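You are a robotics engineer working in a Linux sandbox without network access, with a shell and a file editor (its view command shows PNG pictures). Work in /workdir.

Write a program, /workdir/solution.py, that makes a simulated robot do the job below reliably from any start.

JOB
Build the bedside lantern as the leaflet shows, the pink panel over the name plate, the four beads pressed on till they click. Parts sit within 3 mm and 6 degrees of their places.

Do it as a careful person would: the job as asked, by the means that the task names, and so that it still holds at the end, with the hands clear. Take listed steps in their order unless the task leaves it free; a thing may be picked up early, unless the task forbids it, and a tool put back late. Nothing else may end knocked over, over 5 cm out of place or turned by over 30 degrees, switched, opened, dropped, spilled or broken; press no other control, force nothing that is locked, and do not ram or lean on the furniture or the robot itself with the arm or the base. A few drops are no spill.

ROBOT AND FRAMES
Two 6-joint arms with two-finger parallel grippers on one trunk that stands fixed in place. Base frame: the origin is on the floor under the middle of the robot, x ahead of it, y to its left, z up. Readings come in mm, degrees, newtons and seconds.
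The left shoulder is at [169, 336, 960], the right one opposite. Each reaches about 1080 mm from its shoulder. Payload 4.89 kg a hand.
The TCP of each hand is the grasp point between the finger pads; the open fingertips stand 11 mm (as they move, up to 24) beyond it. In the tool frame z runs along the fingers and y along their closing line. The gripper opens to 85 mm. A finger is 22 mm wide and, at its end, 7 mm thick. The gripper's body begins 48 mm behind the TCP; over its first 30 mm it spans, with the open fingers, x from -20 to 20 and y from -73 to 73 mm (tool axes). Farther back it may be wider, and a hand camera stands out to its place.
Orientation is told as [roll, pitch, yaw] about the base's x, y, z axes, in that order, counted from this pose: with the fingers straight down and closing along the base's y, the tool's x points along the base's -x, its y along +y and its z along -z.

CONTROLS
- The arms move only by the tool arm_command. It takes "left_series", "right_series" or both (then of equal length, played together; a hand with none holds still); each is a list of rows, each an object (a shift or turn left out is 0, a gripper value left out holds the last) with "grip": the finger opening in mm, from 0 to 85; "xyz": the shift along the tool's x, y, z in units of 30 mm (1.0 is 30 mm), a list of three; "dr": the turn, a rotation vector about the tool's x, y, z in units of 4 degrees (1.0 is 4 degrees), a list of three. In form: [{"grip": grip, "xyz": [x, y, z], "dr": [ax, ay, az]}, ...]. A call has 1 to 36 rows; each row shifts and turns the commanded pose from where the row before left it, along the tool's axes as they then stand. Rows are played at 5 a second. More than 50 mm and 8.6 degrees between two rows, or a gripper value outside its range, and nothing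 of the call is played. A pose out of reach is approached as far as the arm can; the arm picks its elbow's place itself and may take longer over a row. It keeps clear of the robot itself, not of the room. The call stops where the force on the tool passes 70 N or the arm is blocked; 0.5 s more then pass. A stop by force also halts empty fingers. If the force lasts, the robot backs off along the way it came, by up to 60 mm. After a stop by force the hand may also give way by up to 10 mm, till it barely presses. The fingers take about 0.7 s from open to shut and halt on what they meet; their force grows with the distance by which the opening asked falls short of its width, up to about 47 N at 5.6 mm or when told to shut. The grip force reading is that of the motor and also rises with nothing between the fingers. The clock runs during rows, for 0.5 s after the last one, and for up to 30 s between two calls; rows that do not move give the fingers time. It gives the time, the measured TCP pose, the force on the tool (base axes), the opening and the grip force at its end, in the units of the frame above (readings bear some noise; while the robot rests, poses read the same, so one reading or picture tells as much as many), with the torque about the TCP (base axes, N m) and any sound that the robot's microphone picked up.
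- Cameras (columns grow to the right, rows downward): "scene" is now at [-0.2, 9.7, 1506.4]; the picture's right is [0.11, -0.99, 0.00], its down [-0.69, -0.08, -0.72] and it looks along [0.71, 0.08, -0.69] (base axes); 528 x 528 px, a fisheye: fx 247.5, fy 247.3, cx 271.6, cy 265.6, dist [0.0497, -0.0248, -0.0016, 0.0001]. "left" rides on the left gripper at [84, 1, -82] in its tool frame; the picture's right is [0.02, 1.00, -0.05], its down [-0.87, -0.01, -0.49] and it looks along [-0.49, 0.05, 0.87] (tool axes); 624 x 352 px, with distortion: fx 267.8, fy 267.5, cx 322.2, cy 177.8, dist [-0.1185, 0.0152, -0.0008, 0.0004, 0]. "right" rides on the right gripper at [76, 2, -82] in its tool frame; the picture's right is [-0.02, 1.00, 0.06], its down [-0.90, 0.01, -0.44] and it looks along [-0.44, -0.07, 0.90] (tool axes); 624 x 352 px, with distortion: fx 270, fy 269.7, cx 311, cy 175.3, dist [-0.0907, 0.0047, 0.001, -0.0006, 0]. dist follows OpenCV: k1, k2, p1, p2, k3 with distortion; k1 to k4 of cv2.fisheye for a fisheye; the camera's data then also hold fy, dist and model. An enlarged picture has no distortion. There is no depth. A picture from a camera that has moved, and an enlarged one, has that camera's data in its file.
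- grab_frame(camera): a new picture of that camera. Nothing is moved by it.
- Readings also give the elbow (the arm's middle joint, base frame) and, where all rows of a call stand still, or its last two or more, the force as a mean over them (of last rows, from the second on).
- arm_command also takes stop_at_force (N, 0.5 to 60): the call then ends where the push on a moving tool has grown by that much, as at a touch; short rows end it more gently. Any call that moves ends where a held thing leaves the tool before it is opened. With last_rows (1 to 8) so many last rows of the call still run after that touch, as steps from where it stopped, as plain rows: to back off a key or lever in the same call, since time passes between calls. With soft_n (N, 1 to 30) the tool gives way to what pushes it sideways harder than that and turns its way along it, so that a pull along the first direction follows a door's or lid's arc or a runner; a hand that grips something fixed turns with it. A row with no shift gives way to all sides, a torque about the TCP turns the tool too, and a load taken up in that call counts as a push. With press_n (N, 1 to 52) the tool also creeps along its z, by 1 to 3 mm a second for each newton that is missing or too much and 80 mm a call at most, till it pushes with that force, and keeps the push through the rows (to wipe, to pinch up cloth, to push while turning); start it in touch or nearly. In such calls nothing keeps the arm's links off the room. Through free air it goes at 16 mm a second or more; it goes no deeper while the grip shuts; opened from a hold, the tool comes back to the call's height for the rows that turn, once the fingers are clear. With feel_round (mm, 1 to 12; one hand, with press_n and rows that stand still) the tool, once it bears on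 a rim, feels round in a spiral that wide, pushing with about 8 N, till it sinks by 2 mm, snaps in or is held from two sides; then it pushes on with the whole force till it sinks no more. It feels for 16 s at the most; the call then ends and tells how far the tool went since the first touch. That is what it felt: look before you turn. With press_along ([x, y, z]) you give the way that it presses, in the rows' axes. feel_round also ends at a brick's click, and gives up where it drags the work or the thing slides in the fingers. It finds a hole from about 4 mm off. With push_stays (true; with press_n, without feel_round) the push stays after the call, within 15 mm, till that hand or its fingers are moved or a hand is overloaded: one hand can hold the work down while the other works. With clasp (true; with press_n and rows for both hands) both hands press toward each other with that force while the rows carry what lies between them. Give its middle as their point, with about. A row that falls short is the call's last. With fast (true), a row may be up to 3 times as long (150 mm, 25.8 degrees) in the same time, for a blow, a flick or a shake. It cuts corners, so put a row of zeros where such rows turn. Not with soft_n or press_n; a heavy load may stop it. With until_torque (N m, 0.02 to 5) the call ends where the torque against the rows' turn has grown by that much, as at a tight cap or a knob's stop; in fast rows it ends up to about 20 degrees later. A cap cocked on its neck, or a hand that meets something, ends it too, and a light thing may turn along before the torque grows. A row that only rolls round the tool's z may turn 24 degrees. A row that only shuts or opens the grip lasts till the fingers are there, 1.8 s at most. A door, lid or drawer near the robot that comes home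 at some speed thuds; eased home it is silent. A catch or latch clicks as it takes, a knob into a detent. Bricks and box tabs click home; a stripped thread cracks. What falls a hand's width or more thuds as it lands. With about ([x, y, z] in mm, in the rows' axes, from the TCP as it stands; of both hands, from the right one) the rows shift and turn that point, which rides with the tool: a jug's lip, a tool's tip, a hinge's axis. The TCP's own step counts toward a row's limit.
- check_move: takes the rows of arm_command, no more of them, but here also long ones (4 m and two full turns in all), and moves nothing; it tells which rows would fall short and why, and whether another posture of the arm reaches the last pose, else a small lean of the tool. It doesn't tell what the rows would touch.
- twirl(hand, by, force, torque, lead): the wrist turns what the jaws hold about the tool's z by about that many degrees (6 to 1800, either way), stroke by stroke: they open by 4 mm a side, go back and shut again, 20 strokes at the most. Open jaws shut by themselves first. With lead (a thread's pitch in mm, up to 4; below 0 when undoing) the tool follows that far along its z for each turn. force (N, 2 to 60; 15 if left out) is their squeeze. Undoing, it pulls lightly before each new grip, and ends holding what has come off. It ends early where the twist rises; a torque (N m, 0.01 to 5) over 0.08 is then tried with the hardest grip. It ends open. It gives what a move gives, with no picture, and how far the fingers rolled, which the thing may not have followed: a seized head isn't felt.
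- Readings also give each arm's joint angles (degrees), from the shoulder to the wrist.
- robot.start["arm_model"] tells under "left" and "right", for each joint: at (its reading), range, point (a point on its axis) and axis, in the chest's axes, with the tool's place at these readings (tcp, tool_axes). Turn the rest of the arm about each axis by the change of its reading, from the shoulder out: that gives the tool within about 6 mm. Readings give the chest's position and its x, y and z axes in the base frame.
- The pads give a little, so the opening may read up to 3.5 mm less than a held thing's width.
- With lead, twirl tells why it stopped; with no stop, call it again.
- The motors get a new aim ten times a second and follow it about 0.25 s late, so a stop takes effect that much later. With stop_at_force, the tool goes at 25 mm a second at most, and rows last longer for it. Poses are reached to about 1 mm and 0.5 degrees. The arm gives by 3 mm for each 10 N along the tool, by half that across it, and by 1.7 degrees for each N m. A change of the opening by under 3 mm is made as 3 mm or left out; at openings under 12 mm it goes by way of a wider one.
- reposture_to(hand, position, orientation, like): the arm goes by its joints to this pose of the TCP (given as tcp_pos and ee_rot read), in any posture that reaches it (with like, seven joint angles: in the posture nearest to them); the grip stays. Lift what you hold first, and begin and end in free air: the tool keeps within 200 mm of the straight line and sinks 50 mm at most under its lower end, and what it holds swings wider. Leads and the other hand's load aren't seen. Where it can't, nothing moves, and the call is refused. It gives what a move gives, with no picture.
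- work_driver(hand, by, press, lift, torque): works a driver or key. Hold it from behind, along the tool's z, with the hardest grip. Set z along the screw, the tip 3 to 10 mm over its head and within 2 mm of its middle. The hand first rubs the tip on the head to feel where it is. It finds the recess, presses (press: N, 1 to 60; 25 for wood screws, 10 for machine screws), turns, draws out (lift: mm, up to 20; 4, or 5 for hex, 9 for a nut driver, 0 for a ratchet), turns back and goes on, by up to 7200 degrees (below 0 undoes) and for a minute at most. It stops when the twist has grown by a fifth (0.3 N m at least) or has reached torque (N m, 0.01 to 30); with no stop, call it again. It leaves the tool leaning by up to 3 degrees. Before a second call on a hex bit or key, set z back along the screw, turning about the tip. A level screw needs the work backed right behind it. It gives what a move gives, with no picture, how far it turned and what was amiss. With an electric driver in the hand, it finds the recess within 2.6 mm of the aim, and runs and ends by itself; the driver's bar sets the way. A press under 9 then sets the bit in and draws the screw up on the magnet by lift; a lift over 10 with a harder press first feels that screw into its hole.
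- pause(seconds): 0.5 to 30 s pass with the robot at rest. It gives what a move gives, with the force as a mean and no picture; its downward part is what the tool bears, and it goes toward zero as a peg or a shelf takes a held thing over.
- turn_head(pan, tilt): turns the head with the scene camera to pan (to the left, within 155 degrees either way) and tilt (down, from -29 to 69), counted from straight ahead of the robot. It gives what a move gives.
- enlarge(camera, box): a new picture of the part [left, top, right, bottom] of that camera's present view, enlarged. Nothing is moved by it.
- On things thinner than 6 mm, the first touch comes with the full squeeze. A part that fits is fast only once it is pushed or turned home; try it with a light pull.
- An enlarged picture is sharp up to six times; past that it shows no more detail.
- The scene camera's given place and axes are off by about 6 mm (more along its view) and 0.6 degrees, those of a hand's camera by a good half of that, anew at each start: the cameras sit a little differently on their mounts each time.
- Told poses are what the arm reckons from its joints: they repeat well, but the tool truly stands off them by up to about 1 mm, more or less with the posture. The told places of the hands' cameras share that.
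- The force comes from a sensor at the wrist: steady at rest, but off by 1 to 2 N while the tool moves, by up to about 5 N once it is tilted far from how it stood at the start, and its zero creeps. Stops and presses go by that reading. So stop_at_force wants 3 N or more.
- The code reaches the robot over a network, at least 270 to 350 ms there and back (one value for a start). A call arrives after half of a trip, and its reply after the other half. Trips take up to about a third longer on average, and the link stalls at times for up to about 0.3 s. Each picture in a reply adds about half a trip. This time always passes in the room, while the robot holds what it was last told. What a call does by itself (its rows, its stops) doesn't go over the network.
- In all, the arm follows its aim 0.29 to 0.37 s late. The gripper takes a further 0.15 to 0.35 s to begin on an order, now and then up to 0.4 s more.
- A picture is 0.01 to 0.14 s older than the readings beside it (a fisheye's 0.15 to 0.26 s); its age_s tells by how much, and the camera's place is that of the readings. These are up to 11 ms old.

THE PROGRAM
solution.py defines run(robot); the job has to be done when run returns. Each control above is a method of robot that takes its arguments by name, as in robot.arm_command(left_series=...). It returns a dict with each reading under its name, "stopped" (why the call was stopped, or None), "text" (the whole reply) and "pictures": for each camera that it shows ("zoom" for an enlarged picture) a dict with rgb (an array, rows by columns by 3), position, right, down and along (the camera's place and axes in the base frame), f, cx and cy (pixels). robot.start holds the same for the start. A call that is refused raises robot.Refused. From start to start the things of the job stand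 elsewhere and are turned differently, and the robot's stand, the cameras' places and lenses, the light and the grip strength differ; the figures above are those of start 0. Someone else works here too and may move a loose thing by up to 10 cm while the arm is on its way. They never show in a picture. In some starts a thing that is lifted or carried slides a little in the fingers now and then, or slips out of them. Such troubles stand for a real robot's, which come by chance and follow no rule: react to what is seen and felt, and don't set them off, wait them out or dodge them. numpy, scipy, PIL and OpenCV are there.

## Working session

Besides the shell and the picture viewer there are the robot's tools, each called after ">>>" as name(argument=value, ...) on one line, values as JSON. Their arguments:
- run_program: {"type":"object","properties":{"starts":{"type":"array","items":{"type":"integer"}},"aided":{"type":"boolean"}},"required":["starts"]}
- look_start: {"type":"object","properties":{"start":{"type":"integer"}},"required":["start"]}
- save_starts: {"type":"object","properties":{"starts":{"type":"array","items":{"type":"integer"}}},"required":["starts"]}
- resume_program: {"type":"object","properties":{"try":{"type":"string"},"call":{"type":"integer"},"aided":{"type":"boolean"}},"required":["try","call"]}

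Start 0 reads:
clock: 0.0
left_tcp_pos: [384.4, 622.2, 990.8]
left_ee_rot: [0.0, 0.2, 0.0]
left_ft_force: [0.0, 0.0, 0.0]
left_ft_torque: [0.0, 0.0, 0.0]
left_opening: 85.1
left_finger_force: 0.1
left_joint angles: [-52.4, -14.8, 0.0, 125.4, 110.5, 90.1, -52.4]
left_elbow: [-1.0, 330.1, 1371.0]
right_tcp_pos: [655.3, -312.5, 1089.6]
right_ee_rot: [0.0, 0.0, 0.0]
right_ft_force: [0.0, 0.0, 0.0]
right_ft_torque: [0.0, 0.0, 0.0]
right_opening: 85.1
right_finger_force: 0.2
right_joint angles: [-2.6, 13.6, 0.0, 82.5, 96.1, 90.0, -2.6]
right_elbow: [159.9, -418.1, 1373.0]
chest position: [-0.1, -0.1, 959.9]
chest axes: [[1.0, 0.0, 0.0], [0.0, 1.0, 0.0], [0.0, 0.0, 1.0]]
head pan, tilt: [6.5, 44.0]
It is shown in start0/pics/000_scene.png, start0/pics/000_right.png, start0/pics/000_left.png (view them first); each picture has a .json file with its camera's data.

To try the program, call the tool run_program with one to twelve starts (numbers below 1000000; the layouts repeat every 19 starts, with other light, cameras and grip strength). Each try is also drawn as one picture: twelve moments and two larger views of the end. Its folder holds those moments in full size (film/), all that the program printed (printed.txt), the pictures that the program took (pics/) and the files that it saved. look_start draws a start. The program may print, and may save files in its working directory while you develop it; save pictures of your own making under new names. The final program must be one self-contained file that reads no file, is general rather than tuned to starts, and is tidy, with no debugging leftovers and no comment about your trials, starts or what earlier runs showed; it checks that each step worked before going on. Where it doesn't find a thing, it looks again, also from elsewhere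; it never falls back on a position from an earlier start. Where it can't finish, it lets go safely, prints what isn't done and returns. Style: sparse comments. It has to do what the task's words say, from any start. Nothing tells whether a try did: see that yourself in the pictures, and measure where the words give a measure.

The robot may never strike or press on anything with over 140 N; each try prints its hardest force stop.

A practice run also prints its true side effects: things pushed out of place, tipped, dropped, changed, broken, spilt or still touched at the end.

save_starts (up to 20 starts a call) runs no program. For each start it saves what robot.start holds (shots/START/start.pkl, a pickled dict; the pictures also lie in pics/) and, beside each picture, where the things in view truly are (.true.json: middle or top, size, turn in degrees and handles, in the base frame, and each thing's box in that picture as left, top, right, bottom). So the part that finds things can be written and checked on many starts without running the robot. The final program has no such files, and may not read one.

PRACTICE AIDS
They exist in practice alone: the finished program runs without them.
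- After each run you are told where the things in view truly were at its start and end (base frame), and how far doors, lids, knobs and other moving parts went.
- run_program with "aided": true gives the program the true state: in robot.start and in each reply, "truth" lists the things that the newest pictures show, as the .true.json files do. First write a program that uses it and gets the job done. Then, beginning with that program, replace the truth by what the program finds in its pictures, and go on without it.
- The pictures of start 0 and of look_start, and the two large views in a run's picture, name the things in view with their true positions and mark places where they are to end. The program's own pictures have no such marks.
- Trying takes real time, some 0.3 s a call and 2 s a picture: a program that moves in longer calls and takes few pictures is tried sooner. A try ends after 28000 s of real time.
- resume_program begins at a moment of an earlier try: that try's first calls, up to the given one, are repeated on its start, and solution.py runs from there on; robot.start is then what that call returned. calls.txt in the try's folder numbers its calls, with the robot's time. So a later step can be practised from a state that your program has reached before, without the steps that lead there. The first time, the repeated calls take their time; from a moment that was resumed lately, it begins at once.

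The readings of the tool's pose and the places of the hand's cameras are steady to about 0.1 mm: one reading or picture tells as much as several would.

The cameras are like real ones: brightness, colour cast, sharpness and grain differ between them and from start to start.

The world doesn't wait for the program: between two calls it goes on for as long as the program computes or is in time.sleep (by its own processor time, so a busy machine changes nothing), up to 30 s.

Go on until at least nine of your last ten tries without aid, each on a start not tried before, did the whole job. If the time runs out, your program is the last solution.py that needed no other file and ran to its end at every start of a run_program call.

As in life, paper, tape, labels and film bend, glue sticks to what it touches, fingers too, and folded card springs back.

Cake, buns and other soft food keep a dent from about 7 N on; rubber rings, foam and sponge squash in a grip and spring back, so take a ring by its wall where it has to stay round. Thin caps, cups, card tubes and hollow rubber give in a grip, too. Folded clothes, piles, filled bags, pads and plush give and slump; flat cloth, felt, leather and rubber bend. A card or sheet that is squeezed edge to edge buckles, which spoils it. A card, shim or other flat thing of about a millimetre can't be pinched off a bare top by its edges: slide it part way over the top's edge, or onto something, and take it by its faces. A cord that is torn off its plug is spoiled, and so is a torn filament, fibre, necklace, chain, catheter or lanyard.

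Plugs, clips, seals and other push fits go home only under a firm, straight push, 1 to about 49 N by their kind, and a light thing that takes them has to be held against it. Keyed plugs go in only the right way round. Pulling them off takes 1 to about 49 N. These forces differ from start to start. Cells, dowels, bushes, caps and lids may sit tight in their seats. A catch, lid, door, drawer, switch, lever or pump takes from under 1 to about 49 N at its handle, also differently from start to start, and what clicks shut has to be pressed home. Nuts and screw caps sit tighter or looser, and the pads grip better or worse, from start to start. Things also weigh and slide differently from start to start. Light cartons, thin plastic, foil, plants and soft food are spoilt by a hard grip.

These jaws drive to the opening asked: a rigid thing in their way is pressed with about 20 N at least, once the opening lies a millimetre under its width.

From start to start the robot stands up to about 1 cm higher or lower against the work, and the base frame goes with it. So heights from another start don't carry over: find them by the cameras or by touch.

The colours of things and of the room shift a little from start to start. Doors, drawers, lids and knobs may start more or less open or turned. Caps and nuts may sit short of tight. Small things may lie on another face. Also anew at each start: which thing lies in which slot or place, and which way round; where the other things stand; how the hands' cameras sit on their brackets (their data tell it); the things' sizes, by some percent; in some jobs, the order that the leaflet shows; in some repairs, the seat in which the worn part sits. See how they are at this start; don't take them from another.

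```bash
cd /workdir; ls -laR . | head -50; cat start0/pics/*.json; nproc; free -g; python3 -c "import cv2, numpy, scipy; print(cv2.__version__, numpy.__version__, scipy.__version__)"
```

```text
.:
total 16
drwxr-xr-x  4 agent agent 4096 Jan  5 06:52 .
drwxr-xr-x 22 root  root  4096 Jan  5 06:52 ..
drwxr-xr-x  2 agent agent 4096 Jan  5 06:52 pics
drwxr-xr-x  3 agent agent 4096 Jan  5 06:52 start0

./pics:
total 8
drwxr-xr-x 2 agent agent 4096 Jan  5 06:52 .
drwxr-xr-x 4 agent agent 4096 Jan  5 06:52 ..

./start0:
total 12
drwxr-xr-x 3 agent agent 4096 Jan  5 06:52 .
drwxr-xr-x 4 agent agent 4096 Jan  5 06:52 ..
drwxr-xr-x 2 agent agent 4096 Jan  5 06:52 pics

./start0/pics:
total 1012
drwxr-xr-x 2 agent agent   4096 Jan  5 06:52 .
drwxr-xr-x 3 agent agent   4096 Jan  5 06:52 ..
-rw-r--r-- 1 agent agent    274 Jan  1  1970 000_left.json
-rw-r--r-- 1 agent agent 327153 Jan  1  1970 000_left.png
-rw-r--r-- 1 agent agent    276 Jan  1  1970 000_right.json
-rw-r--r-- 1 agent agent 298082 Jan  1  1970 000_right.png
-rw-r--r-- 1 agent agent    270 Jan  1  1970 000_scene.json
-rw-r--r-- 1 agent agent 387528 Jan  1  1970 000_scene.png
{"position": [300.8, 622.5, 1072.7], "right": [-0.016, 0.9985, 0.0517], "down": [0.8727, -0.0112, 0.4882], "along": [0.488, 0.0529, -0.8712], "f": 267.8, "cx": 322.2, "cy": 177.8, "fy": 267.5, "dist": [-0.1185, 0.0152, -0.0008, 0.0004, 0], "model": "radial", "age_s": 0.029}{"position": [579.3, -309.4, 1172.2], "right": [0.0236, 0.9977, -0.0647], "down": [0.8988, 0.0072, 0.4384], "along": [0.4379, -0.0684, -0.8964], "f": 270.0, "cx": 311.0, "cy": 175.3, "fy": 269.7, "dist": [-0.0907, 0.0047, 0.001, -0.0006, 0], "model": "radial", "age_s": 0.022}{"position": [-0.2, 9.7, 1506.4], "right": [0.1129, -0.9936, 0.0], "down": [-0.6902, -0.0784, -0.7193], "along":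 [0.7147, 0.0812, -0.6947], "f": 247.5, "cx": 271.6, "cy": 265.6, "fy": 247.3, "dist": [0.0497, -0.0248, -0.0016, 0.0001], "model": "fisheye", "age_s": 0.239}2
               total        used        free      shared  buff/cache   available
Mem:               3           0           3           0           0           3
Swap:              0           0           0
4.12.0 2.3.5 1.16.1
```

View /workdir/start0/pics/000_scene.png

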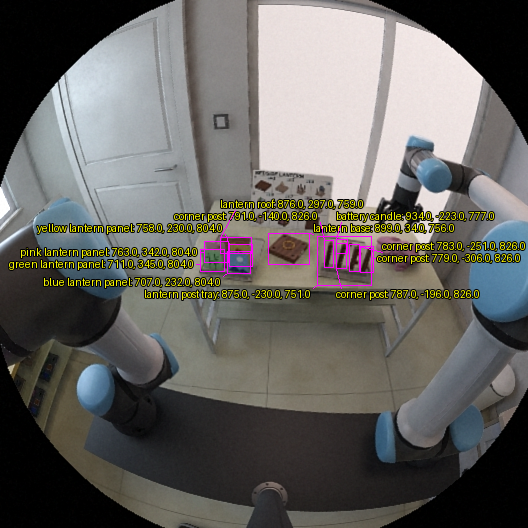

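View /workdir/start0/pics/000_right.png

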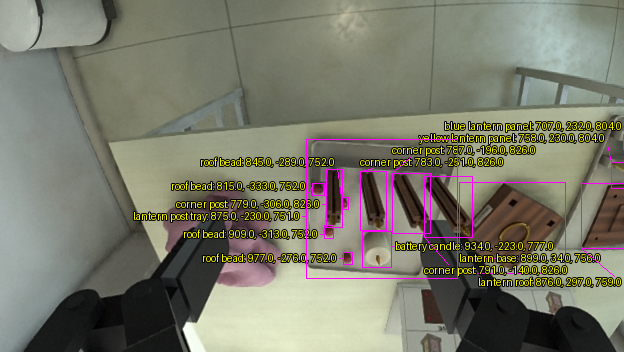

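View /workdir/start0/pics/000_left.png

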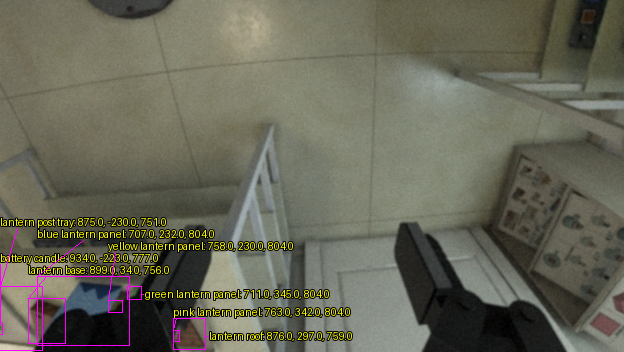

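>>> save_starts(starts=[0,1,2,3,4,5,6,7,8,9,10,11,12,13,14,15,16,17,18])

```text
shots/0: start.pkl, pics/000_scene.true.json, pics/000_right.true.json, pics/000_left.true.json
shots/1: start.pkl, pics/000_scene.true.json, pics/000_right.true.json, pics/000_left.true.json
shots/2: start.pkl, pics/000_scene.true.json, pics/000_right.true.json, pics/000_left.true.json
shots/3: start.pkl, pics/000_scene.true.json, pics/000_right.true.json, pics/000_left.true.json
shots/4: start.pkl, pics/000_scene.true.json, pics/000_right.true.json, pics/000_left.true.json
shots/5: start.pkl, pics/000_scene.true.json, pics/000_right.true.json, pics/000_left.true.json
shots/6: start.pkl, pics/000_scene.true.json, pics/000_right.true.json, pics/000_left.true.json
shots/7: start.pkl, pics/000_scene.true.json, pics/000_right.true.json, pics/000_left.true.json
shots/8: start.pkl, pics/000_scene.true.json, pics/000_right.true.json, pics/000_left.true.json
shots/9: start.pkl, pics/000_scene.true.json, pics/000_right.true.json, pics/000_left.true.json
shots/10: start.pkl, pics/000_scene.true.json, pics/000_right.true.json, pics/000_left.true.json
shots/11: start.pkl, pics/000_scene.true.json, pics/000_right.true.json, pics/000_left.true.json
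shots/12: start.pkl, pics/000_scene.true.json, pics/000_right.true.json, pics/000_left.true.json
shots/13: start.pkl, pics/000_scene.true.json, pics/000_right.true.json, pics/000_left.true.json
shots/14: start.pkl, pics/000_scene.true.json, pics/000_right.true.json, pics/000_left.true.json
shots/15: start.pkl, pics/000_scene.true.json, pics/000_right.true.json, pics/000_left.true.json
shots/16: start.pkl, pics/000_scene.true.json, pics/000_right.true.json, pics/000_left.true.json
shots/17: start.pkl, pics/000_scene.true.json, pics/000_right.true.json, pics/000_left.true.json
shots/18: start.pkl, pics/000_scene.true.json, pics/000_right.true.json, pics/000_left.true.json
```

```bash
cd /workdir; ls shots/0 shots/0/pics; cat shots/0/pics/000_scene.true.json; echo; cat shots/0/pics/000_right.true.json; echo; python3 -c "
import pickle
s=pickle.load(open('shots/0/start.pkl','rb'))
for k,v in s.items():
    if k=='pictures':
        for c,p in v.items(): print(c,{a:(b if a!='rgb' else b.shape) for a,b in p.items()})
    else: print(k,repr(v))
"
```

```text
shots/0:
pics
start.pkl

shots/0/pics:
000_left.json
000_left.png
000_left.true.json
000_right.json
000_right.png
000_right.true.json
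000_scene.json
000_scene.png
000_scene.true.json
{"time_s": 0.0, "things": [{"name": "lantern base", "centre": [899.0, 34.0, 756.0], "size": [141.0, 141.0, 36.0], "yaw": -26.0, "tilt": 0, "foot_top_z": [738.0, 774.0], "box": [268, 233, 309, 264]}, {"name": "battery candle", "centre": [934.0, -223.0, 777.0], "size": [47.0, 47.0, 70.0], "yaw": 55.0, "tilt": 0, "foot_top_z": [742.0, 812.0], "box": [336, 239, 347, 253]}, {"name": "corner post", "centre": [779.0, -306.0, 826.0], "size": [19.0, 19.0, 161.0], "yaw": -94.0, "tilt": 0, "foot_top_z": [745.0, 906.0], "box": [360, 246, 373, 272]}, {"name": "corner post", "centre": [783.0, -251.0, 826.0], "size": [19.0, 19.0, 161.0], "yaw": -94.0, "tilt": 0, "foot_top_z": [745.0, 906.0], "box": [349, 244, 359, 271]}, {"name": "corner post", "centre": [787.0, -196.0, 826.0], "size": [19.0, 19.0, 161.0], "yaw": 173.0, "tilt": 0, "foot_top_z": [745.0, 906.0], "box": [336, 243, 346, 268]}, {"name": "corner post", "centre": [791.0, -140.0, 826.0], "size": [19.0, 19.0, 161.0], "yaw": -6.0, "tilt": 0, "foot_top_z": [745.0, 906.0], "box": [324, 240, 333, 267]}, {"name": "yellow lantern panel", "centre": [758.0, 230.0, 804.0], "size": [91.0, 3.0, 120.0], "yaw": 88.0, "tilt": 3, "foot_top_z": [744.0, 864.0], "box": [229, 244, 252, 266]}, {"name": "pink lantern panel", "centre": [763.0, 342.0, 804.0], "size": [91.0, 3.0, 120.0], "yaw": 88.0, "tilt": 3, "foot_top_z": [744.0, 864.0], "box": [204, 241, 228, 262]}, {"name": "blue lantern panel", "centre": [707.0, 232.0, 804.0], "size": [91.0, 3.0, 120.0], "yaw": 88.0, "tilt": 3, "foot_top_z": [744.0, 864.0], "box": [227, 251, 250, 273]}, {"name": "green lantern panel", "centre": [711.0, 345.0, 804.0], "size": [91.0, 3.0, 120.0], "yaw": 88.0, "tilt": 3, "foot_top_z": [744.0, 864.0], "box": [200, 249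, 224, 271]}, {"name": "lantern roof", "centre": [876.0, 297.0, 759.0], "size": [147.0, 147.0, 34.0], "yaw": -87.0, "tilt": 0, "foot_top_z": [742.0, 776.0], "box": [220, 237, 251, 253]}, {"name": "roof bead", "centre": [909.0, -313.0, 752.0], "size": [19.0, 19.0, 20.0], "yaw": 50.0, "tilt": 0, "foot_top_z": [742.0, 762.0]}, {"name": "roof bead", "centre": [845.0, -289.0, 752.0], "size": [19.0, 19.0, 20.0], "yaw": 39.0, "tilt": 0, "foot_top_z": [742.0, 762.0]}, {"name": "roof bead", "centre": [977.0, -276.0, 752.0], "size": [19.0, 19.0, 20.0], "yaw": -125.0, "tilt": 0, "foot_top_z": [742.0, 762.0]}, {"name": "roof bead", "centre": [815.0, -333.0, 752.0], "size": [19.0, 19.0, 20.0], "yaw": -23.0, "tilt": 0, "foot_top_z": [742.0, 762.0]}, {"name": "lantern post tray", "centre": [875.0, -230.0, 751.0], "size": [245.0, 287.0, 27.0], "yaw": 86.0, "tilt": 0, "foot_top_z": [738.0, 764.0], "box": [317, 236, 371, 285]}]}
{"time_s": 0.0, "things": [{"name": "lantern base", "centre": [899.0, 34.0, 756.0], "size": [141.0, 141.0, 36.0], "yaw": -26.0, "tilt": 0, "foot_top_z": [738.0, 774.0], "box": [459, 182, 565, 273]}, {"name": "battery candle", "centre": [934.0, -223.0, 777.0], "size": [47.0, 47.0, 70.0], "yaw": 55.0, "tilt": 0, "foot_top_z": [742.0, 812.0], "box": [362, 231, 391, 267]}, {"name": "corner post", "centre": [779.0, -306.0, 826.0], "size": [19.0, 19.0, 161.0], "yaw": -94.0, "tilt": 0, "foot_top_z": [745.0, 906.0], "box": [326, 169, 342, 227]}, {"name": "corner post", "centre": [783.0, -251.0, 826.0], "size": [19.0, 19.0, 161.0], "yaw": -94.0, "tilt": 0, "foot_top_z": [745.0, 906.0], "box": [360, 171, 386, 230]}, {"name": "corner post", "centre": [787.0, -196.0, 826.0], "size": [19.0, 19.0, 161.0], "yaw": 173.0, "tilt": 0, "foot_top_z": [745.0, 906.0], "box": [392, 173,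 430, 233]}, {"name": "corner post", "centre": [791.0, -140.0, 826.0], "size": [19.0, 19.0, 161.0], "yaw": -6.0, "tilt": 0, "foot_top_z": [745.0, 906.0], "box": [424, 176, 472, 237]}, {"name": "yellow lantern panel", "centre": [758.0, 230.0, 804.0], "size": [91.0, 3.0, 120.0], "yaw": 88.0, "tilt": 3, "foot_top_z": [744.0, 864.0], "box": [611, 162, 648, 188]}, {"name": "pink lantern panel", "centre": [763.0, 342.0, 804.0], "size": [91.0, 3.0, 120.0], "yaw": 88.0, "tilt": 3, "foot_top_z": [744.0, 864.0]}, {"name": "blue lantern panel", "centre": [707.0, 232.0, 804.0], "size": [91.0, 3.0, 120.0], "yaw": 88.0, "tilt": 3, "foot_top_z": [744.0, 864.0], "box": [623, 135, 647, 149]}, {"name": "green lantern panel", "centre": [711.0, 345.0, 804.0], "size": [91.0, 3.0, 120.0], "yaw": 88.0, "tilt": 3, "foot_top_z": [744.0, 864.0]}, {"name": "lantern roof", "centre": [876.0, 297.0, 759.0], "size": [147.0, 147.0, 34.0], "yaw": -87.0, "tilt": 0, "foot_top_z": [742.0, 776.0], "box": [581, 183, 648, 248]}, {"name": "roof bead", "centre": [909.0, -313.0, 752.0], "size": [19.0, 19.0, 20.0], "yaw": 50.0, "tilt": 0, "foot_top_z": [742.0, 762.0], "box": [324, 225, 333, 238]}, {"name": "roof bead", "centre": [845.0, -289.0, 752.0], "size": [19.0, 19.0, 20.0], "yaw": 39.0, "tilt": 0, "foot_top_z": [742.0, 762.0], "box": [341, 197, 348, 209]}, {"name": "roof bead", "centre": [977.0, -276.0, 752.0], "size": [19.0, 19.0, 20.0], "yaw": -125.0, "tilt": 0, "foot_top_z": [742.0, 762.0], "box": [343, 252, 352, 264]}, {"name": "roof bead", "centre": [815.0, -333.0, 752.0], "size": [19.0, 19.0, 20.0], "yaw": -23.0, "tilt": 0, "foot_top_z": [742.0, 762.0], "box": [312, 183, 324, 195]}, {"name": "lantern post tray", "centre": [875.0, -230.0, 751.0], "size": [245.0, 287.0, 27.0], "yaw": 86.0, "tilt": 0, "foot_top_z":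 [738.0, 764.0], "box": [306, 139, 457, 278]}]}
stopped None
text 'clock: 0.0\nleft_tcp_pos: [384.4, 622.2, 990.8]\nleft_ee_rot: [0.0, 0.2, 0.0]\nleft_ft_force: [0.0, 0.0, 0.0]\nleft_ft_torque: [0.0, 0.0, 0.0]\nleft_opening: 85.1\nleft_finger_force: 0.1\nleft_joint angles: [-52.4, -14.8, 0.0, 125.4, 110.5, 90.1, -52.4]\nleft_elbow: [-1.0, 330.1, 1371.0]\nright_tcp_pos: [655.3, -312.5, 1089.6]\nright_ee_rot: [0.0, 0.0, 0.0]\nright_ft_force: [0.0, 0.0, 0.0]\nright_ft_torque: [0.0, 0.0, 0.0]\nright_opening: 85.1\nright_finger_force: 0.2\nright_joint angles: [-2.6, 13.6, 0.0, 82.5, 96.1, 90.0, -2.6]\nright_elbow: [159.9, -418.1, 1373.0]\nchest position: [-0.1, -0.1, 959.9]\nchest axes: [[1.0, 0.0, 0.0], [0.0, 1.0, 0.0], [0.0, 0.0, 1.0]]\nhead pan, tilt: [6.5, 44.0]'
clock 0.0
left_tcp_pos [384.4, 622.2, 990.8]
left_ee_rot [0.0, 0.2, 0.0]
left_ft_force [0.0, 0.0, 0.0]
left_ft_torque [0.0, 0.0, 0.0]
left_opening 85.1
left_finger_force 0.1
left_joint angles [-52.4, -14.8, 0.0, 125.4, 110.5, 90.1, -52.4]
left_elbow [-1.0, 330.1, 1371.0]
right_tcp_pos [655.3, -312.5, 1089.6]
right_ee_rot [0.0, 0.0, 0.0]
right_ft_force [0.0, 0.0, 0.0]
right_ft_torque [0.0, 0.0, 0.0]
right_opening 85.1
right_finger_force 0.2
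right_joint angles [-2.6, 13.6, 0.0, 82.5, 96.1, 90.0, -2.6]
right_elbow [159.9, -418.1, 1373.0]
chest position [-0.1, -0.1, 959.9]
chest axes [[1.0, 0.0, 0.0], [0.0, 1.0, 0.0], [0.0, 0.0, 1.0]]
head pan, tilt [6.5, 44.0]
scene {'position': array([-2.0000e-01,  9.7000e+00,  1.5064e+03]), 'right': array([ 0.1129, -0.9936,  0.    ]), 'down': array([-0.6902, -0.0784, -0.7193]), 'along': array([ 0.7147,  0.0812, -0.6947]), 'f': 247.5, 'cx': 271.6, 'cy': 265.6, 'fy': 247.3, 'dist': array([ 0.0497, -0.0248, -0.0016,  0.0001]), 'model': 'fisheye', 'age_s': 0.239, 'rgb': (528, 528, 3)}
right {'position': array([ 579.3, -309.4, 1172.2]), 'right': array([ 0.0236,  0.9977, -0.0647]), 'down': array([0.8988, 0.0072, 0.4384]), 'along': array([ 0.4379, -0.0684, -0.8964]), 'f': 270.0, 'cx': 311.0, 'cy': 175.3, 'fy': 269.7, 'dist': array([-0.0907,  0.0047,  0.001 , -0.0006,  0.    ]), 'model': 'radial', 'age_s': 0.022, 'rgb': (352, 624, 3)}
left {'position': array([ 300.8,  622.5, 1072.7]), 'right': array([-0.016 ,  0.9985,  0.0517]), 'down': array([ 0.8727, -0.0112,  0.4882]), 'along': array([ 0.488 ,  0.0529, -0.8712]), 'f': 267.8, 'cx': 322.2, 'cy': 177.8, 'fy': 267.5, 'dist': array([-0.1185,  0.0152, -0.0008,  0.0004,  0.    ]), 'model': 'radial', 'age_s': 0.029, 'rgb': (352, 624, 3)}
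arm_model {'left': {'at': [-52.37, -14.76, 0.0, 125.37, 110.55, 90.15, -52.36], 'range': [[-170.0, 170.0], [-95.0, 112.0], [0.0, 0.0], [2.0, 164.0], [-66.0, 273.0], [-170.0, 170.0], [-175.0, 175.0]], 'point': [[60.0, 420.0, 0.0], [169.3, 335.7, 0.0], [169.3, 335.7, 0.0], [-0.6, 330.0, 411.0], [223.5, 620.5, 273.0], [324.0, 543.0, 273.0], [384.8, 622.3, 172.9]], 'axis': [[0.0, 0.0, -1.0], [-0.7919, 0.6106, 0.0], [0.0, 0.0, 0.0], [-0.7919, 0.6106, 0.0], [0.7919, -0.6106, 0.0], [0.6106, 0.7919, -0.0011], [0.0027, -0.0007, 1.0]], 'slides': [False, False, False, False, False, False, False], 'tcp': [384.4, 622.3, 30.8], 'tool_axes': [[-1.0, -0.0002, 0.0027], [-0.0002, 1.0, 0.0007], [-0.0027, 0.0007, -1.0]]}, 'right': {'at': [-2.59, 13.58, 0.0, 82.48, 96.07, 89.96, -2.59], 'range': [[-170.0, 170.0], [-95.0, 112.0], [0.0, 0.0], [2.0, 164.0], [-66.0, 273.0], [-170.0, 170.0], [-175.0, 175.0]], 'point': [[60.0, -420.0, 0.0], [66.2, -282.1, 0.0], [66.2, -282.1, 0.0], [160.0, -417.5, 413.1], [549.4, -435.1, 371.7], [555.2, -308.2, 371.7], [655.1, -312.7, 271.8]], 'axis': [[0.0, 0.0, 1.0], [0.0452, 0.999, 0.0], [0.0, 0.0, 0.0], [0.0452, 0.999, 0.0], [-0.0452, -0.999, 0.0], [-0.999, 0.0452, -0.0003], [0.0003, 0.0007, -1.0]], 'slides': [False, False, False, False, False, False, False], 'tcp': [655.1, -312.6, 129.7], 'tool_axes': [[-1.0, 0.0, -0.0003], [0.0, 1.0, 0.0007], [0.0003, 0.0007, -1.0]]}}
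```

```bash
cd /workdir; cat > summ.py <<'E'
import json,pickle,sys,glob
for s in sys.argv[1:]:
    th={}
    for f in glob.glob(f'shots/{s}/pics/*.true.json'):
        for t in json.load(open(f))['things']:
            th[(t['name'],tuple(t['centre']))]=t
    st=pickle.load(open(f'shots/{s}/start.pkl','rb'))
    print('==',s,st['left_tcp_pos'],st['left_ee_rot'],st['right_tcp_pos'],st['right_ee_rot'],st['head pan, tilt'],st['chest position'])
    for k in sorted(th):
        t=th[k]; print('  ',t['name'][:18].ljust(18),[int(v) for v in t['centre']],[int(v) for v in t['size']],int(t['yaw']),t['tilt'],[int(v) for v in t['foot_top_z']],{a:b for a,b in t.items() if a not in('name','centre','size','yaw','tilt','foot_top_z','box')} or '')
E
python3 summ.py 1 2 3 4 5
```

```text
== 1 [530.2, 289.3, 1001.1] [0.0, 0.0, 0.0] [538.9, -152.7, 1088.1] [0.1, 0.0, -0.1] [27.5, 47.0] [-0.1, -0.1, 960.2]
   battery candle     [588, 239, 772] [45, 45, 68] 36 0 [738, 806] 
   blue lantern panel [741, -115, 798] [88, 3, 116] -69 3 [740, 856] 
   corner post        [697, 419, 819] [19, 19, 155] 95 0 [741, 896] 
   corner post        [701, 366, 819] [19, 19, 155] -88 0 [741, 896] 
   corner post        [706, 312, 819] [19, 19, 155] 95 0 [741, 896] 
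   corner post        [711, 259, 819] [19, 19, 155] -174 0 [741, 896] 
   green lantern pane [780, -218, 798] [88, 3, 116] -69 3 [740, 856] 
   lantern base       [646, 92, 751] [136, 136, 35] 146 0 [734, 769] 
   lantern post tray  [616, 331, 747] [237, 278, 26] -85 0 [734, 760] 
   lantern roof       [610, -232, 754] [142, 142, 33] 105 0 [738, 771] 
   pink lantern panel [733, -235, 798] [88, 3, 116] -69 3 [740, 856] 
   roof bead          [489, 402, 747] [19, 19, 19] -168 0 [738, 757] 
   roof bead          [518, 253, 747] [19, 19, 19] -147 0 [738, 757] 
   roof bead          [539, 391, 747] [19, 19, 19] -31 0 [738, 757] 
   roof bead          [652, 320, 747] [19, 19, 19] -118 0 [738, 757] 
   yellow lantern pan [705, -127, 796] [88, 3, 116] -66 4 [738, 854] 
== 2 [479.4, 390.8, 991.9] [-0.1, 0.0, 0.1] [557.5, -57.0, 1030.4] [0.0, 0.1, 0.0] [22.8, 48.2] [-0.0, -0.2, 959.9]
   battery candle     [539, 548, 772] [44, 44, 65] -144 0 [740, 805] 
   blue lantern panel [794, -97, 797] [85, 3, 112] -80 3 [741, 853] 
   corner post        [662, 603, 817] [18, 18, 150] 111 0 [743, 892] 
   corner post        [680, 555, 817] [18, 18, 150] -71 0 [743, 892] 
   corner post        [699, 507, 817] [18, 18, 150] 111 0 [743, 892] 
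   corner post        [717, 458, 817] [18, 18, 150] 110 0 [743, 892] 
   green lantern pane [748, -105, 797] [85, 3, 112] -80 3 [741, 853] 
   lantern base       [695, 192, 752] [131, 131, 34] -35 0 [736, 769] 
   lantern post tray  [611, 500, 748] [228, 268, 25] -69 0 [736, 760] 
   lantern roof       [639, -66, 755] [137, 137, 32] 104 0 [740, 771] 
   pink lantern panel [775, 6, 797] [85, 3, 112] -80 3 [741, 853] 
   roof bead          [551, 454, 749] [18, 18, 18] 69 0 [740, 758] 
   roof bead          [557, 371, 749] [18, 18, 18] 27 0 [740, 758] 
   roof bead          [615, 589, 749] [18, 18, 18] 143 0 [740, 758] 
   roof bead          [644, 443, 749] [18, 18, 18] 177 0 [740, 758] 
   yellow lantern pan [729, -2, 797] [85, 3, 112] -80 3 [741, 853] 
== 3 [532.6, 433.3, 1082.0] [0.0, -0.1, 0.0] [560.3, -16.9, 1051.6] [0.0, 0.0, 0.0] [32.4, 57.3] [0.0, -0.1, 960.0]
   battery candle     [410, 440, 779] [47, 47, 70] -14 0 [744, 814] 
   blue lantern panel [716, -18, 806] [91, 3, 120] -78 3 [746, 866] 
   corner post        [602, 318, 827] [19, 19, 161] 86 0 [747, 908] 
   corner post        [606, 373, 827] [19, 19, 161] 86 0 [747, 908] 
   corner post        [609, 428, 827] [19, 19, 161] 86 0 [747, 908] 
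   corner post        [613, 483, 827] [19, 19, 161] 86 0 [747, 908] 
   green lantern pane [740, -128, 806] [91, 3, 120] -78 3 [746, 866] 
   lantern base       [564, 142, 758] [140, 140, 36] 120 0 [740, 776] 
   lantern panel tray [620, -96, 752] [244, 287, 26] -78 0 [740, 765] 
   lantern roof       [571, -113, 761] [147, 147, 34] -92 0 [744, 778] 
   pink lantern panel [690, -139, 806] [91, 3, 120] -78 3 [746, 866] 
   roof bead          [423, 328, 754] [19, 19, 20] 60 0 [744, 764] 
   roof bead          [467, 364, 754] [19, 19, 20] 2 0 [744, 764] 
   roof bead          [518, 447, 754] [19, 19, 20] 5 0 [744, 764] 
   roof bead          [567, 315, 754] [19, 19, 20] 150 0 [744, 764] 
   yellow lantern pan [666, -29, 806] [91, 3, 120] -78 3 [746, 866] 
== 4 [534.1, 170.5, 984.3] [0.0, 0.0, 0.0] [681.1, -274.4, 1010.2] [0.0, 0.0, 0.0] [-4.9, 55.2] [0.1, -0.2, 959.9]
   battery candle     [583, -212, 770] [43, 43, 65] 85 0 [738, 803] 
   blue lantern panel [790, 261, 795] [84, 3, 111] -95 3 [740, 851] 
   corner post        [705, -392, 815] [18, 18, 148] 83 0 [741, 889] 
   corner post        [711, -342, 815] [18, 18, 148] -94 0 [741, 889] 
   corner post        [718, -291, 815] [18, 18, 148] 83 0 [741, 889] 
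   corner post        [725, -241, 815] [18, 18, 148] 83 0 [741, 889] 
   green lantern pane [733, 162, 795] [84, 3, 111] -95 3 [740, 851] 
   lantern base       [728, -44, 751] [130, 130, 33] -109 0 [734, 767] 
   lantern panel tray [684, 218, 746] [226, 265, 24] -95 0 [734, 758] 
   lantern post tray  [632, -306, 746] [226, 265, 25] -97 0 [734, 759] 
   lantern roof       [644, 231, 754] [136, 136, 31] 95 0 [738, 769] 
   pink lantern panel [743, 265, 795] [84, 3, 111] -95 3 [740, 851] 
   roof bead          [581, -306, 747] [18, 18, 18] 73 0 [738, 756] 
   roof bead          [653, -268, 747] [18, 18, 18] 153 0 [738, 756] 
   roof bead          [677, -329, 747] [18, 18, 18] 27 0 [738, 756] 
   yellow lantern pan [780, 157, 795] [84, 3, 111] -95 3 [740, 851] 
== 5 [620.4, 139.3, 1010.7] [0.0, -0.1, -0.1] [539.9, -309.0, 1087.3] [0.1, 0.0, 0.0] [-1.8, 47.5] [-0.1, 0.2, 960.0]
   battery candle     [532, -334, 774] [41, 41, 62] 153 0 [743, 805] 
   blue lantern panel [822, 236, 797] [80, 3, 106] -96 3 [745, 850] 
   corner post        [703, -384, 816] [17, 17, 141] -3 0 [746, 887] 
   corner post        [707, -336, 816] [17, 17, 141] -4 0 [746, 887] 
   corner post        [710, -287, 816] [17, 17, 141] 86 0 [746, 887] 
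   corner post        [714, -239, 816] [17, 17, 141] 86 0 [746, 887] 
   green lantern pane [812, 137, 797] [80, 3, 106] -96 3 [745, 850] 
   lantern base       [781, -67, 755] [124, 124, 32] 100 0 [739, 771] 
   lantern panel tray [721, 196, 750] [215, 253, 22] -96 0 [739, 761] 
   lantern roof       [686, 205, 758] [129, 129, 30] 82 0 [743, 773] 
   pink lantern panel [778, 240, 797] [80, 3, 106] -96 3 [745, 850] 
   roof bead          [569, -260, 751] [17, 17, 17] 175 0 [743, 760] 
   roof bead          [651, -348, 751] [17, 17, 17] 161 0 [743, 760] 
   roof bead          [661, -261, 751] [17, 17, 17] -35 0 [743, 760] 
   roof bead          [674, -231, 751] [17, 17, 17] -28 0 [743, 760] 
   yellow lantern pan [767, 142, 797] [80, 3, 106] -96 3 [745, 850] 
```

```bash
cd /workdir; python3 -c "
import cv2,numpy as np
ims=[cv2.resize(cv2.imread(f'shots/{s}/pics/000_scene.png')[140:340,130:430],None,fx=1.6,fy=1.6,interpolation=cv2.INTER_CUBIC) for s in range(12)]
cv2.imwrite('m.png',np.vstack([np.hstack(ims[i*3:i*3+3]) for i in range(4)]))
"
```

```text
(no output)
```

View /workdir/m.png

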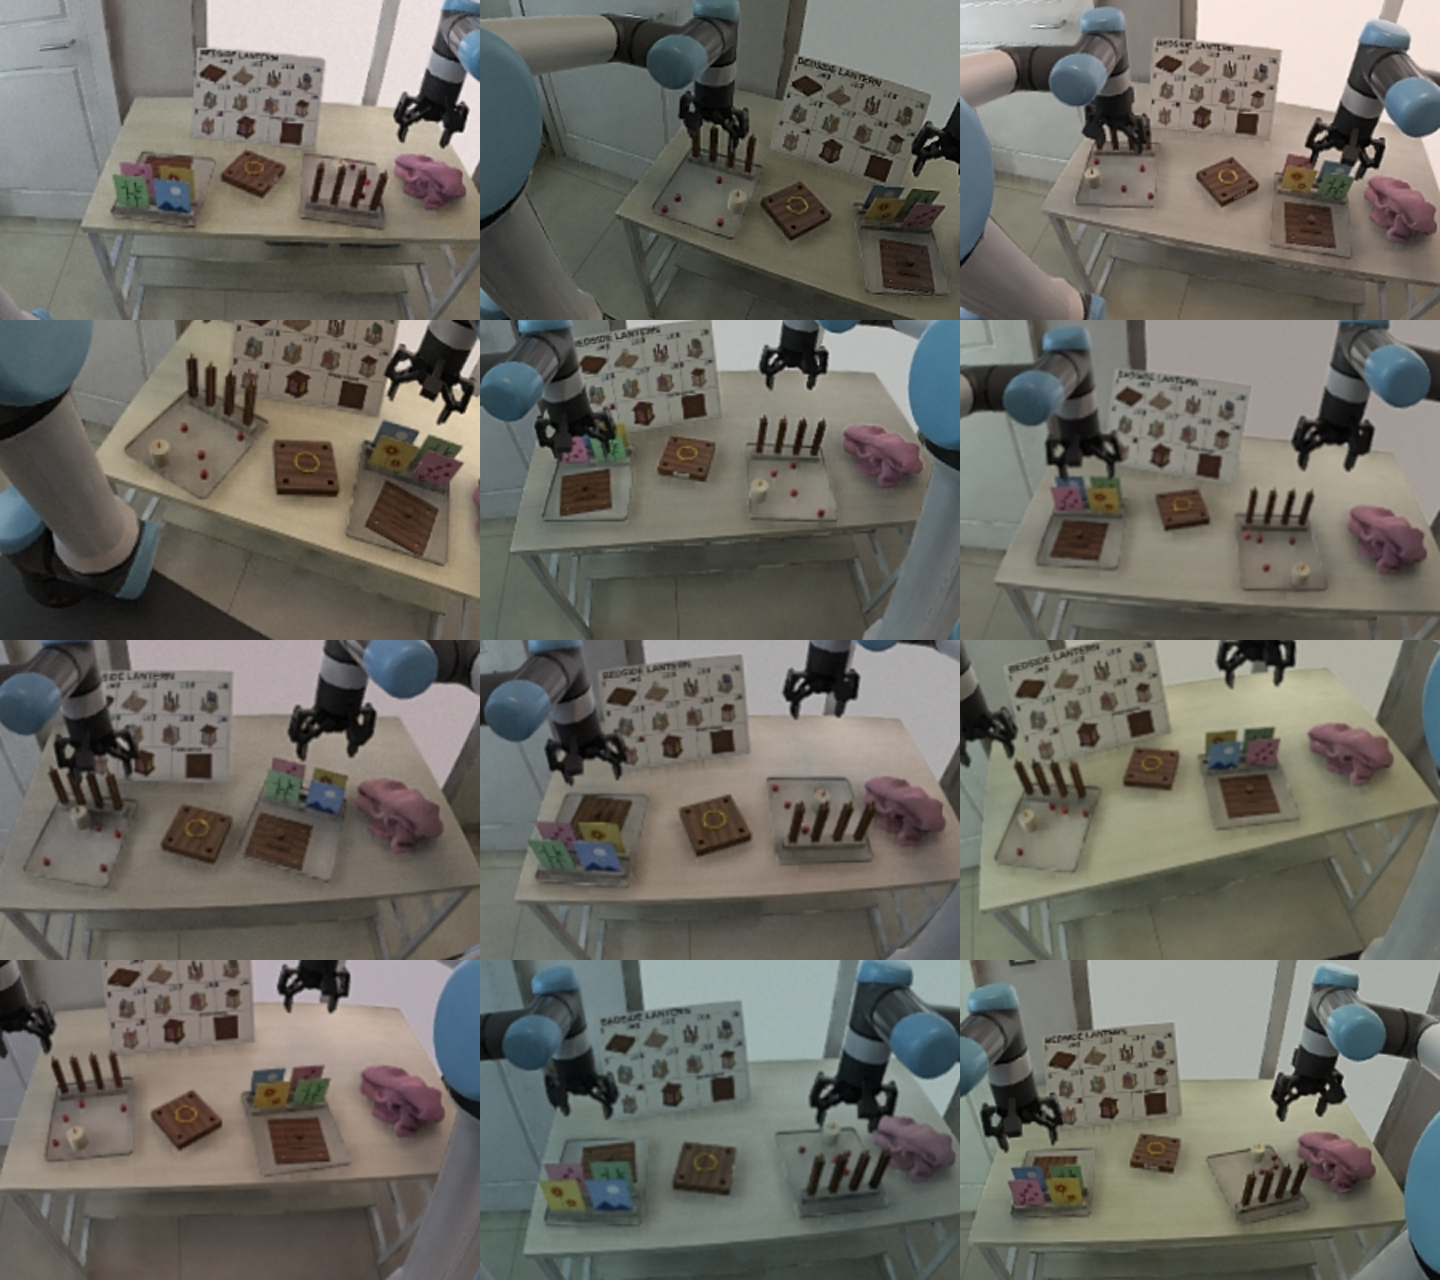

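```bash
cd /workdir; cat > solution.py <<'E'
import numpy as np, cv2, pickle
def run(robot):
    out={}
    for n,b in dict(leaf=[245,160,340,255],l1=[250,168,294,202],l2=[290,170,334,204],l3=[250,198,294,232],l4=[290,198,334,232],base=[262,222,316,276],posts=[310,225,380,295],pan=[190,220,270,300]).items():
        r=robot.enlarge(camera='scene',box=b)
        p=r['pictures']['zoom']
        print(n,{a:(b if a!='rgb' else b.shape) for a,b in p.items()})
        out[n]=p
    print(r['text']); print(r.keys())
    for n,b in dict(a=[300,140,460,280],b=[450,180,570,280],c=[355,195,395,235]).items():
        r=robot.enlarge(camera='right',box=b)
        p=r['pictures']['zoom']
        print(n,{a:(b if a!='rgb' else b.shape) for a,b in p.items()})
    print(r.get('truth'))
E
```

```text
(no output)
```

>>> run_program(starts=[0], aided=true)

```text
start 0: the program ran to its end; ended at 5 s after 11 calls; force stops 0; side effects: none; picture: runs/002_start0/film.png
truly, at the start (base frame, mm): lantern base middle [899.0, 34.0, 756.0], turned -26.0 degrees; battery candle middle [934.0, -223.0, 777.0], turned 55.0 degrees; corner post middle [779.0, -306.0, 826.0], turned -94.0 degrees; corner post middle [783.0, -251.0, 826.0], turned -94.0 degrees; corner post middle [787.0, -196.0, 826.0], turned 173.0 degrees; corner post middle [791.0, -140.0, 826.0], turned -6.0 degrees; yellow lantern panel middle [758.0, 230.0, 804.0], turned 88.0 degrees; pink lantern panel middle [763.0, 342.0, 804.0], turned 88.0 degrees; blue lantern panel middle [707.0, 232.0, 804.0], turned 88.0 degrees; green lantern panel middle [711.0, 345.0, 804.0], turned 88.0 degrees; lantern roof middle [876.0, 297.0, 759.0], turned -87.0 degrees; roof bead middle [909.0, -313.0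, 752.0], turned 50.0 degrees; roof bead middle [845.0, -289.0, 752.0], turned 39.0 degrees; roof bead middle [977.0, -276.0, 752.0], turned -125.0 degrees; roof bead middle [815.0, -333.0, 752.0], turned -23.0 degrees; lantern post tray middle [875.0, -230.0, 751.0], turned 86.0 degrees
truly, at the end (base frame, mm): lantern base middle [899.0, 34.0, 756.0], turned -26.0 degrees; battery candle middle [934.0, -223.0, 777.0], turned 55.0 degrees; corner post middle [779.0, -306.0, 826.0], turned -94.0 degrees; corner post middle [783.0, -251.0, 826.0], turned -94.0 degrees; corner post middle [787.0, -196.0, 826.0], turned 173.0 degrees; corner post middle [791.0, -140.0, 826.0], turned -6.0 degrees; yellow lantern panel middle [758.0, 230.0, 804.0], turned 88.0 degrees; pink lantern panel middle [763.0, 342.0, 804.0], turned 88.0 degrees; blue lantern panel middle [707.0, 232.0, 804.0], turned 88.0 degrees; green lantern panel middle [711.0, 345.0, 804.0], turned 88.0 degrees; lantern roof middle [876.0, 297.0, 759.0], turned -87.0 degrees; roof bead middle [909.0, -313.0, 752.0], turned 50.0 degrees; roof bead middle [845.0, -289.0, 752.0], turned 39.0 degrees; roof bead middle [977.0, -276.0, 752.0], turned -125.0 degrees; roof bead middle [815.0, -333.0, 752.0], turned -23.0 degrees; lantern post tray middle [875.0, -230.0, 751.0], turned 86.0 degrees
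ay([ 0.0236,  0.9977, -0.0647]), 'down': array([0.8988, 0.0072, 0.4384]), 'along': array([ 0.4379, -0.0684, -0.8964]), 'f': 2320.9, 'cx': -244.1, 'cy': -170.2, 'age_s': 0.033, 'rgb': (350, 624, 3)}
[{'name': 'lantern base', 'centre': [899.0, 34.0, 756.0], 'size': [141.0, 141.0, 36.0], 'yaw': -26.0, 'tilt': 0, 'foot_top_z': [738.0, 774.0]}, {'name': 'battery candle', 'centre': [934.0, -223.0, 777.0], 'size': [47.0, 47.0, 70.0], 'yaw': 55.0, 'tilt': 0, 'foot_top_z': [742.0, 812.0]}, {'name': 'corner post', 'centre': [779.0, -306.0, 826.0], 'size': [19.0, 19.0, 161.0], 'yaw': -94.0, 'tilt': 0, 'foot_top_z': [745.0, 906.0]}, {'name': 'corner post', 'centre': [783.0, -251.0, 826.0], 'size': [19.0, 19.0, 161.0], 'yaw': -94.0, 'tilt': 0, 'foot_top_z': [745.0, 906.0]}, {'name': 'corner post', 'centre': [787.0, -196.0, 826.0], 'size': [19.0, 19.0, 161.0], 'yaw': 173.0, 'tilt': 0, 'foot_top_z': [745.0, 906.0]}, {'name': 'corner post', 'centre': [791.0, -140.0, 826.0], 'size': [19.0, 19.0, 161.0], 'yaw': -6.0, 'tilt': 0, 'foot_top_z': [745.0, 906.0]}, {'name': 'yellow lantern panel', 'centre': [758.0, 230.0, 804.0], 'size': [91.0, 3.0, 120.0], 'yaw': 88.0, 'tilt': 3, 'foot_top_z': [744.0, 864.0]}, {'name': 'pink lantern panel', 'centre': [763.0, 342.0, 804.0], 'size': [91.0, 3.0, 120.0], 'yaw': 88.0, 'tilt': 3, 'foot_top_z': [744.0, 864.0]}, {'name': 'blue lantern panel', 'centre': [707.0, 232.0, 804.0], 'size': [91.0, 3.0, 120.0], 'yaw': 88.0, 'tilt': 3, 'foot_top_z': [744.0, 864.0]}, {'name': 'green lantern panel', 'centre': [711.0, 345.0, 804.0], 'size': [91.0, 3.0, 120.0], 'yaw': 88.0, 'tilt': 3, 'foot_top_z': [744.0, 864.0]}, {'name': 'lantern roof', 'centre': [876.0, 297.0, 759.0], 'size': [147.0, 147.0, 34.0], 'yaw': -87.0, 'tilt': 0, 'foot_top_z': [742.0, 776.0]}, {'name':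 'roof bead', 'centre': [909.0, -313.0, 752.0], 'size': [19.0, 19.0, 20.0], 'yaw': 50.0, 'tilt': 0, 'foot_top_z': [742.0, 762.0]}, {'name': 'roof bead', 'centre': [845.0, -289.0, 752.0], 'size': [19.0, 19.0, 20.0], 'yaw': 39.0, 'tilt': 0, 'foot_top_z': [742.0, 762.0]}, {'name': 'roof bead', 'centre': [977.0, -276.0, 752.0], 'size': [19.0, 19.0, 20.0], 'yaw': -125.0, 'tilt': 0, 'foot_top_z': [742.0, 762.0]}, {'name': 'roof bead', 'centre': [815.0, -333.0, 752.0], 'size': [19.0, 19.0, 20.0], 'yaw': -23.0, 'tilt': 0, 'foot_top_z': [742.0, 762.0]}, {'name': 'lantern post tray', 'centre': [875.0, -230.0, 751.0], 'size': [245.0, 287.0, 27.0], 'yaw': 86.0, 'tilt': 0, 'foot_top_z': [738.0, 764.0]}]
```

```bash
cd /workdir; ls runs runs/002_start0 runs/002_start0/pics; cut -c1-400 runs/002_start0/printed.txt | head -40; cat runs/002_start0/calls.txt
```

```text
runs:
002_start0

runs/002_start0:
calls.txt
film
film.png
pics
printed.txt
solution.py

runs/002_start0/pics:
000_left.json
000_left.png
000_right.json
000_right.png
000_scene.json
000_scene.png
001_zoom.json
001_zoom.png
002_zoom.json
002_zoom.png
003_zoom.json
003_zoom.png
004_zoom.json
004_zoom.png
005_zoom.json
005_zoom.png
006_zoom.json
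006_zoom.png
007_zoom.json
007_zoom.png
008_zoom.json
008_zoom.png
009_zoom.json
009_zoom.png
010_zoom.json
010_zoom.png
011_zoom.json
011_zoom.png
leaf {'position': array([-2.0000e-01,  9.7000e+00,  1.5064e+03]), 'right': array([ 0.1129, -0.9936,  0.    ]), 'down': array([-0.6902, -0.0784, -0.7193]), 'along': array([ 0.7147,  0.0812, -0.6947]), 'f': 1260.4, 'cx': 147.2, 'cy': 582.2, 'age_s': 0.242, 'rgb': (528, 528, 3)}
l1 {'position': array([-2.0000e-01,  9.7000e+00,  1.5064e+03]), 'right': array([ 0.1129, -0.9936,  0.    ]), 'down': array([-0.6902, -0.0784, -0.7193]), 'along': array([ 0.7147,  0.0812, -0.6947]), 'f': 1969.7, 'cx': 260.2, 'cy': 930.0, 'age_s': 0.235, 'rgb': (528, 528, 3)}
l2 {'position': array([-2.0000e-01,  9.7000e+00,  1.5064e+03]), 'right': array([ 0.1129, -0.9936,  0.    ]), 'down': array([-0.6902, -0.0784, -0.7193]), 'along': array([ 0.7147,  0.0812, -0.6947]), 'f': 1969.7, 'cx': -75.8, 'cy': 919.7, 'age_s': 0.251, 'rgb': (528, 528, 3)}
l3 {'position': array([-2.0000e-01,  9.7000e+00,  1.5064e+03]), 'right': array([ 0.1129, -0.9936,  0.    ]), 'down': array([-0.6902, -0.0784, -0.7193]), 'along': array([ 0.7147,  0.0812, -0.6947]), 'f': 1969.7, 'cx': 260.7, 'cy': 674.3, 'age_s': 0.231, 'rgb': (528, 528, 3)}
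l4 {'position': array([-2.0000e-01,  9.7000e+00,  1.5064e+03]), 'right': array([ 0.1129, -0.9936,  0.    ]), 'down': array([-0.6902, -0.0784, -0.7193]), 'along': array([ 0.7147,  0.0812, -0.6947]), 'f': 1969.7, 'cx': -68.5, 'cy': 679.0, 'age_s': 0.25, 'rgb': (528, 528, 3)}
base {'position': array([-2.0000e-01,  9.7000e+00,  1.5064e+03]), 'right': array([ 0.1129, -0.9936,  0.    ]), 'down': array([-0.6902, -0.0784, -0.7193]), 'along': array([ 0.7147,  0.0812, -0.6947]), 'f': 1969.7, 'cx': 122.5, 'cy': 398.9, 'age_s': 0.223, 'rgb': (528, 528, 3)}
posts {'position': array([-2.0000e-01,  9.7000e+00,  1.5064e+03]), 'right': array([ 0.1129, -0.9936,  0.    ]), 'down': array([-0.6902, -0.0784, -0.7193]), 'along': array([ 0.7147,  0.0812, -0.6947]), 'f': 1694.0, 'cx': -264.6, 'cy': 305.2, 'age_s': 0.232, 'rgb': (528, 528, 3)}
pan {'position': array([-2.0000e-01,  9.7000e+00,  1.5064e+03]), 'right': array([ 0.1129, -0.9936,  0.    ]), 'down': array([-0.6902, -0.0784, -0.7193]), 'along': array([ 0.7147,  0.0812, -0.6947]), 'f': 1564.7, 'cx': 537.7, 'cy': 301.2, 'age_s': 0.245, 'rgb': (528, 528, 3)}
6.32 times; it has an f, cx and cy of its own
dict_keys(['stopped', 'text', '6.32 times; it has an f, cx and cy of its own', 'truth', 'pictures'])
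a {'position': array([ 579.3, -309.4, 1172.2]), 'right': array([ 0.0236,  0.9977, -0.0647]), 'down': array([0.8988, 0.0072, 0.4384]), 'along': array([ 0.4379, -0.0684, -0.8964]), 'f': 647.4, 'cx': 138.3, 'cy': 87.6, 'age_s': 0.03, 'rgb': (350, 624, 3)}
b {'position': array([ 579.3, -309.4, 1172.2]), 'right': array([ 0.0236,  0.9977, -0.0647]), 'down': array([0.8988, 0.0072, 0.4384]), 'along': array([ 0.4379, -0.0684, -0.8964]), 'f': 833.9, 'cx': -361.1, 'cy': -14.9, 'age_s': 0.03, 'rgb': (350, 624, 3)}
c {'position': array([ 579.3, -309.4, 1172.2]), 'right': array([ 0.0236,  0.9977, -0.0647]), 'down': array([0.8988, 0.0072, 0.4384]), 'along': array([ 0.4379, -0.0684, -0.8964]), 'f': 2320.9, 'cx': -244.1, 'cy': -170.2, 'age_s': 0.033, 'rgb': (350, 624, 3)}
[{'name': 'lantern base', 'centre': [899.0, 34.0, 756.0], 'size': [141.0, 141.0, 36.0], 'yaw': -26.0, 'tilt': 0, 'foot_top_z': [738.0, 774.0]}, {'name': 'battery candle', 'centre': [934.0, -223.0, 777.0], 'size': [47.0, 47.0, 70.0], 'yaw': 55.0, 'tilt': 0, 'foot_top_z': [742.0, 812.0]}, {'name': 'corner post', 'centre': [779.0, -306.0, 826.0], 'size': [19.0, 19.0, 161.0], 'yaw': -94.0, 'tilt': 0, 
1 0.2 s enlarge
2 0.6 s enlarge
3 1.1 s enlarge
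4 1.6 s enlarge
5 2.1 s enlarge
6 2.6 s enlarge
7 3.1 s enlarge
8 3.6 s enlarge
9 4.1 s enlarge
10 4.6 s enlarge
11 5.0 s enlarge
```

```bash
cd /workdir; cat > mont.py <<'E'
import cv2,numpy as np,sys
# usage: mont.py ncols scale files...
n=int(sys.argv[1]); sc=float(sys.argv[2]); fs=sys.argv[3:]
ims=[]
for f in fs:
    im=cv2.imread(f); im=cv2.resize(im,None,fx=sc,fy=sc,interpolation=cv2.INTER_CUBIC if sc>1 else cv2.INTER_AREA)
    cv2.putText(im,f.split('/')[-1][:-4],(3,12),0,0.4,(0,255,255),1); ims.append(im)
h=max(i.shape[0] for i in ims); w=max(i.shape[1] for i in ims)
ims=[np.pad(i,((0,h-i.shape[0]),(0,w-i.shape[1]),(0,0))) for i in ims]
while len(ims)%n: ims.append(np.zeros_like(ims[0]))
cv2.imwrite('m.jpg',np.vstack([np.hstack(ims[i:i+n]) for i in range(0,len(ims),n)]),[1,88])
E
python3 mont.py 2 1.2 runs/002_start0/pics/00[2345]_zoom.png
```

```text
(no output)
```

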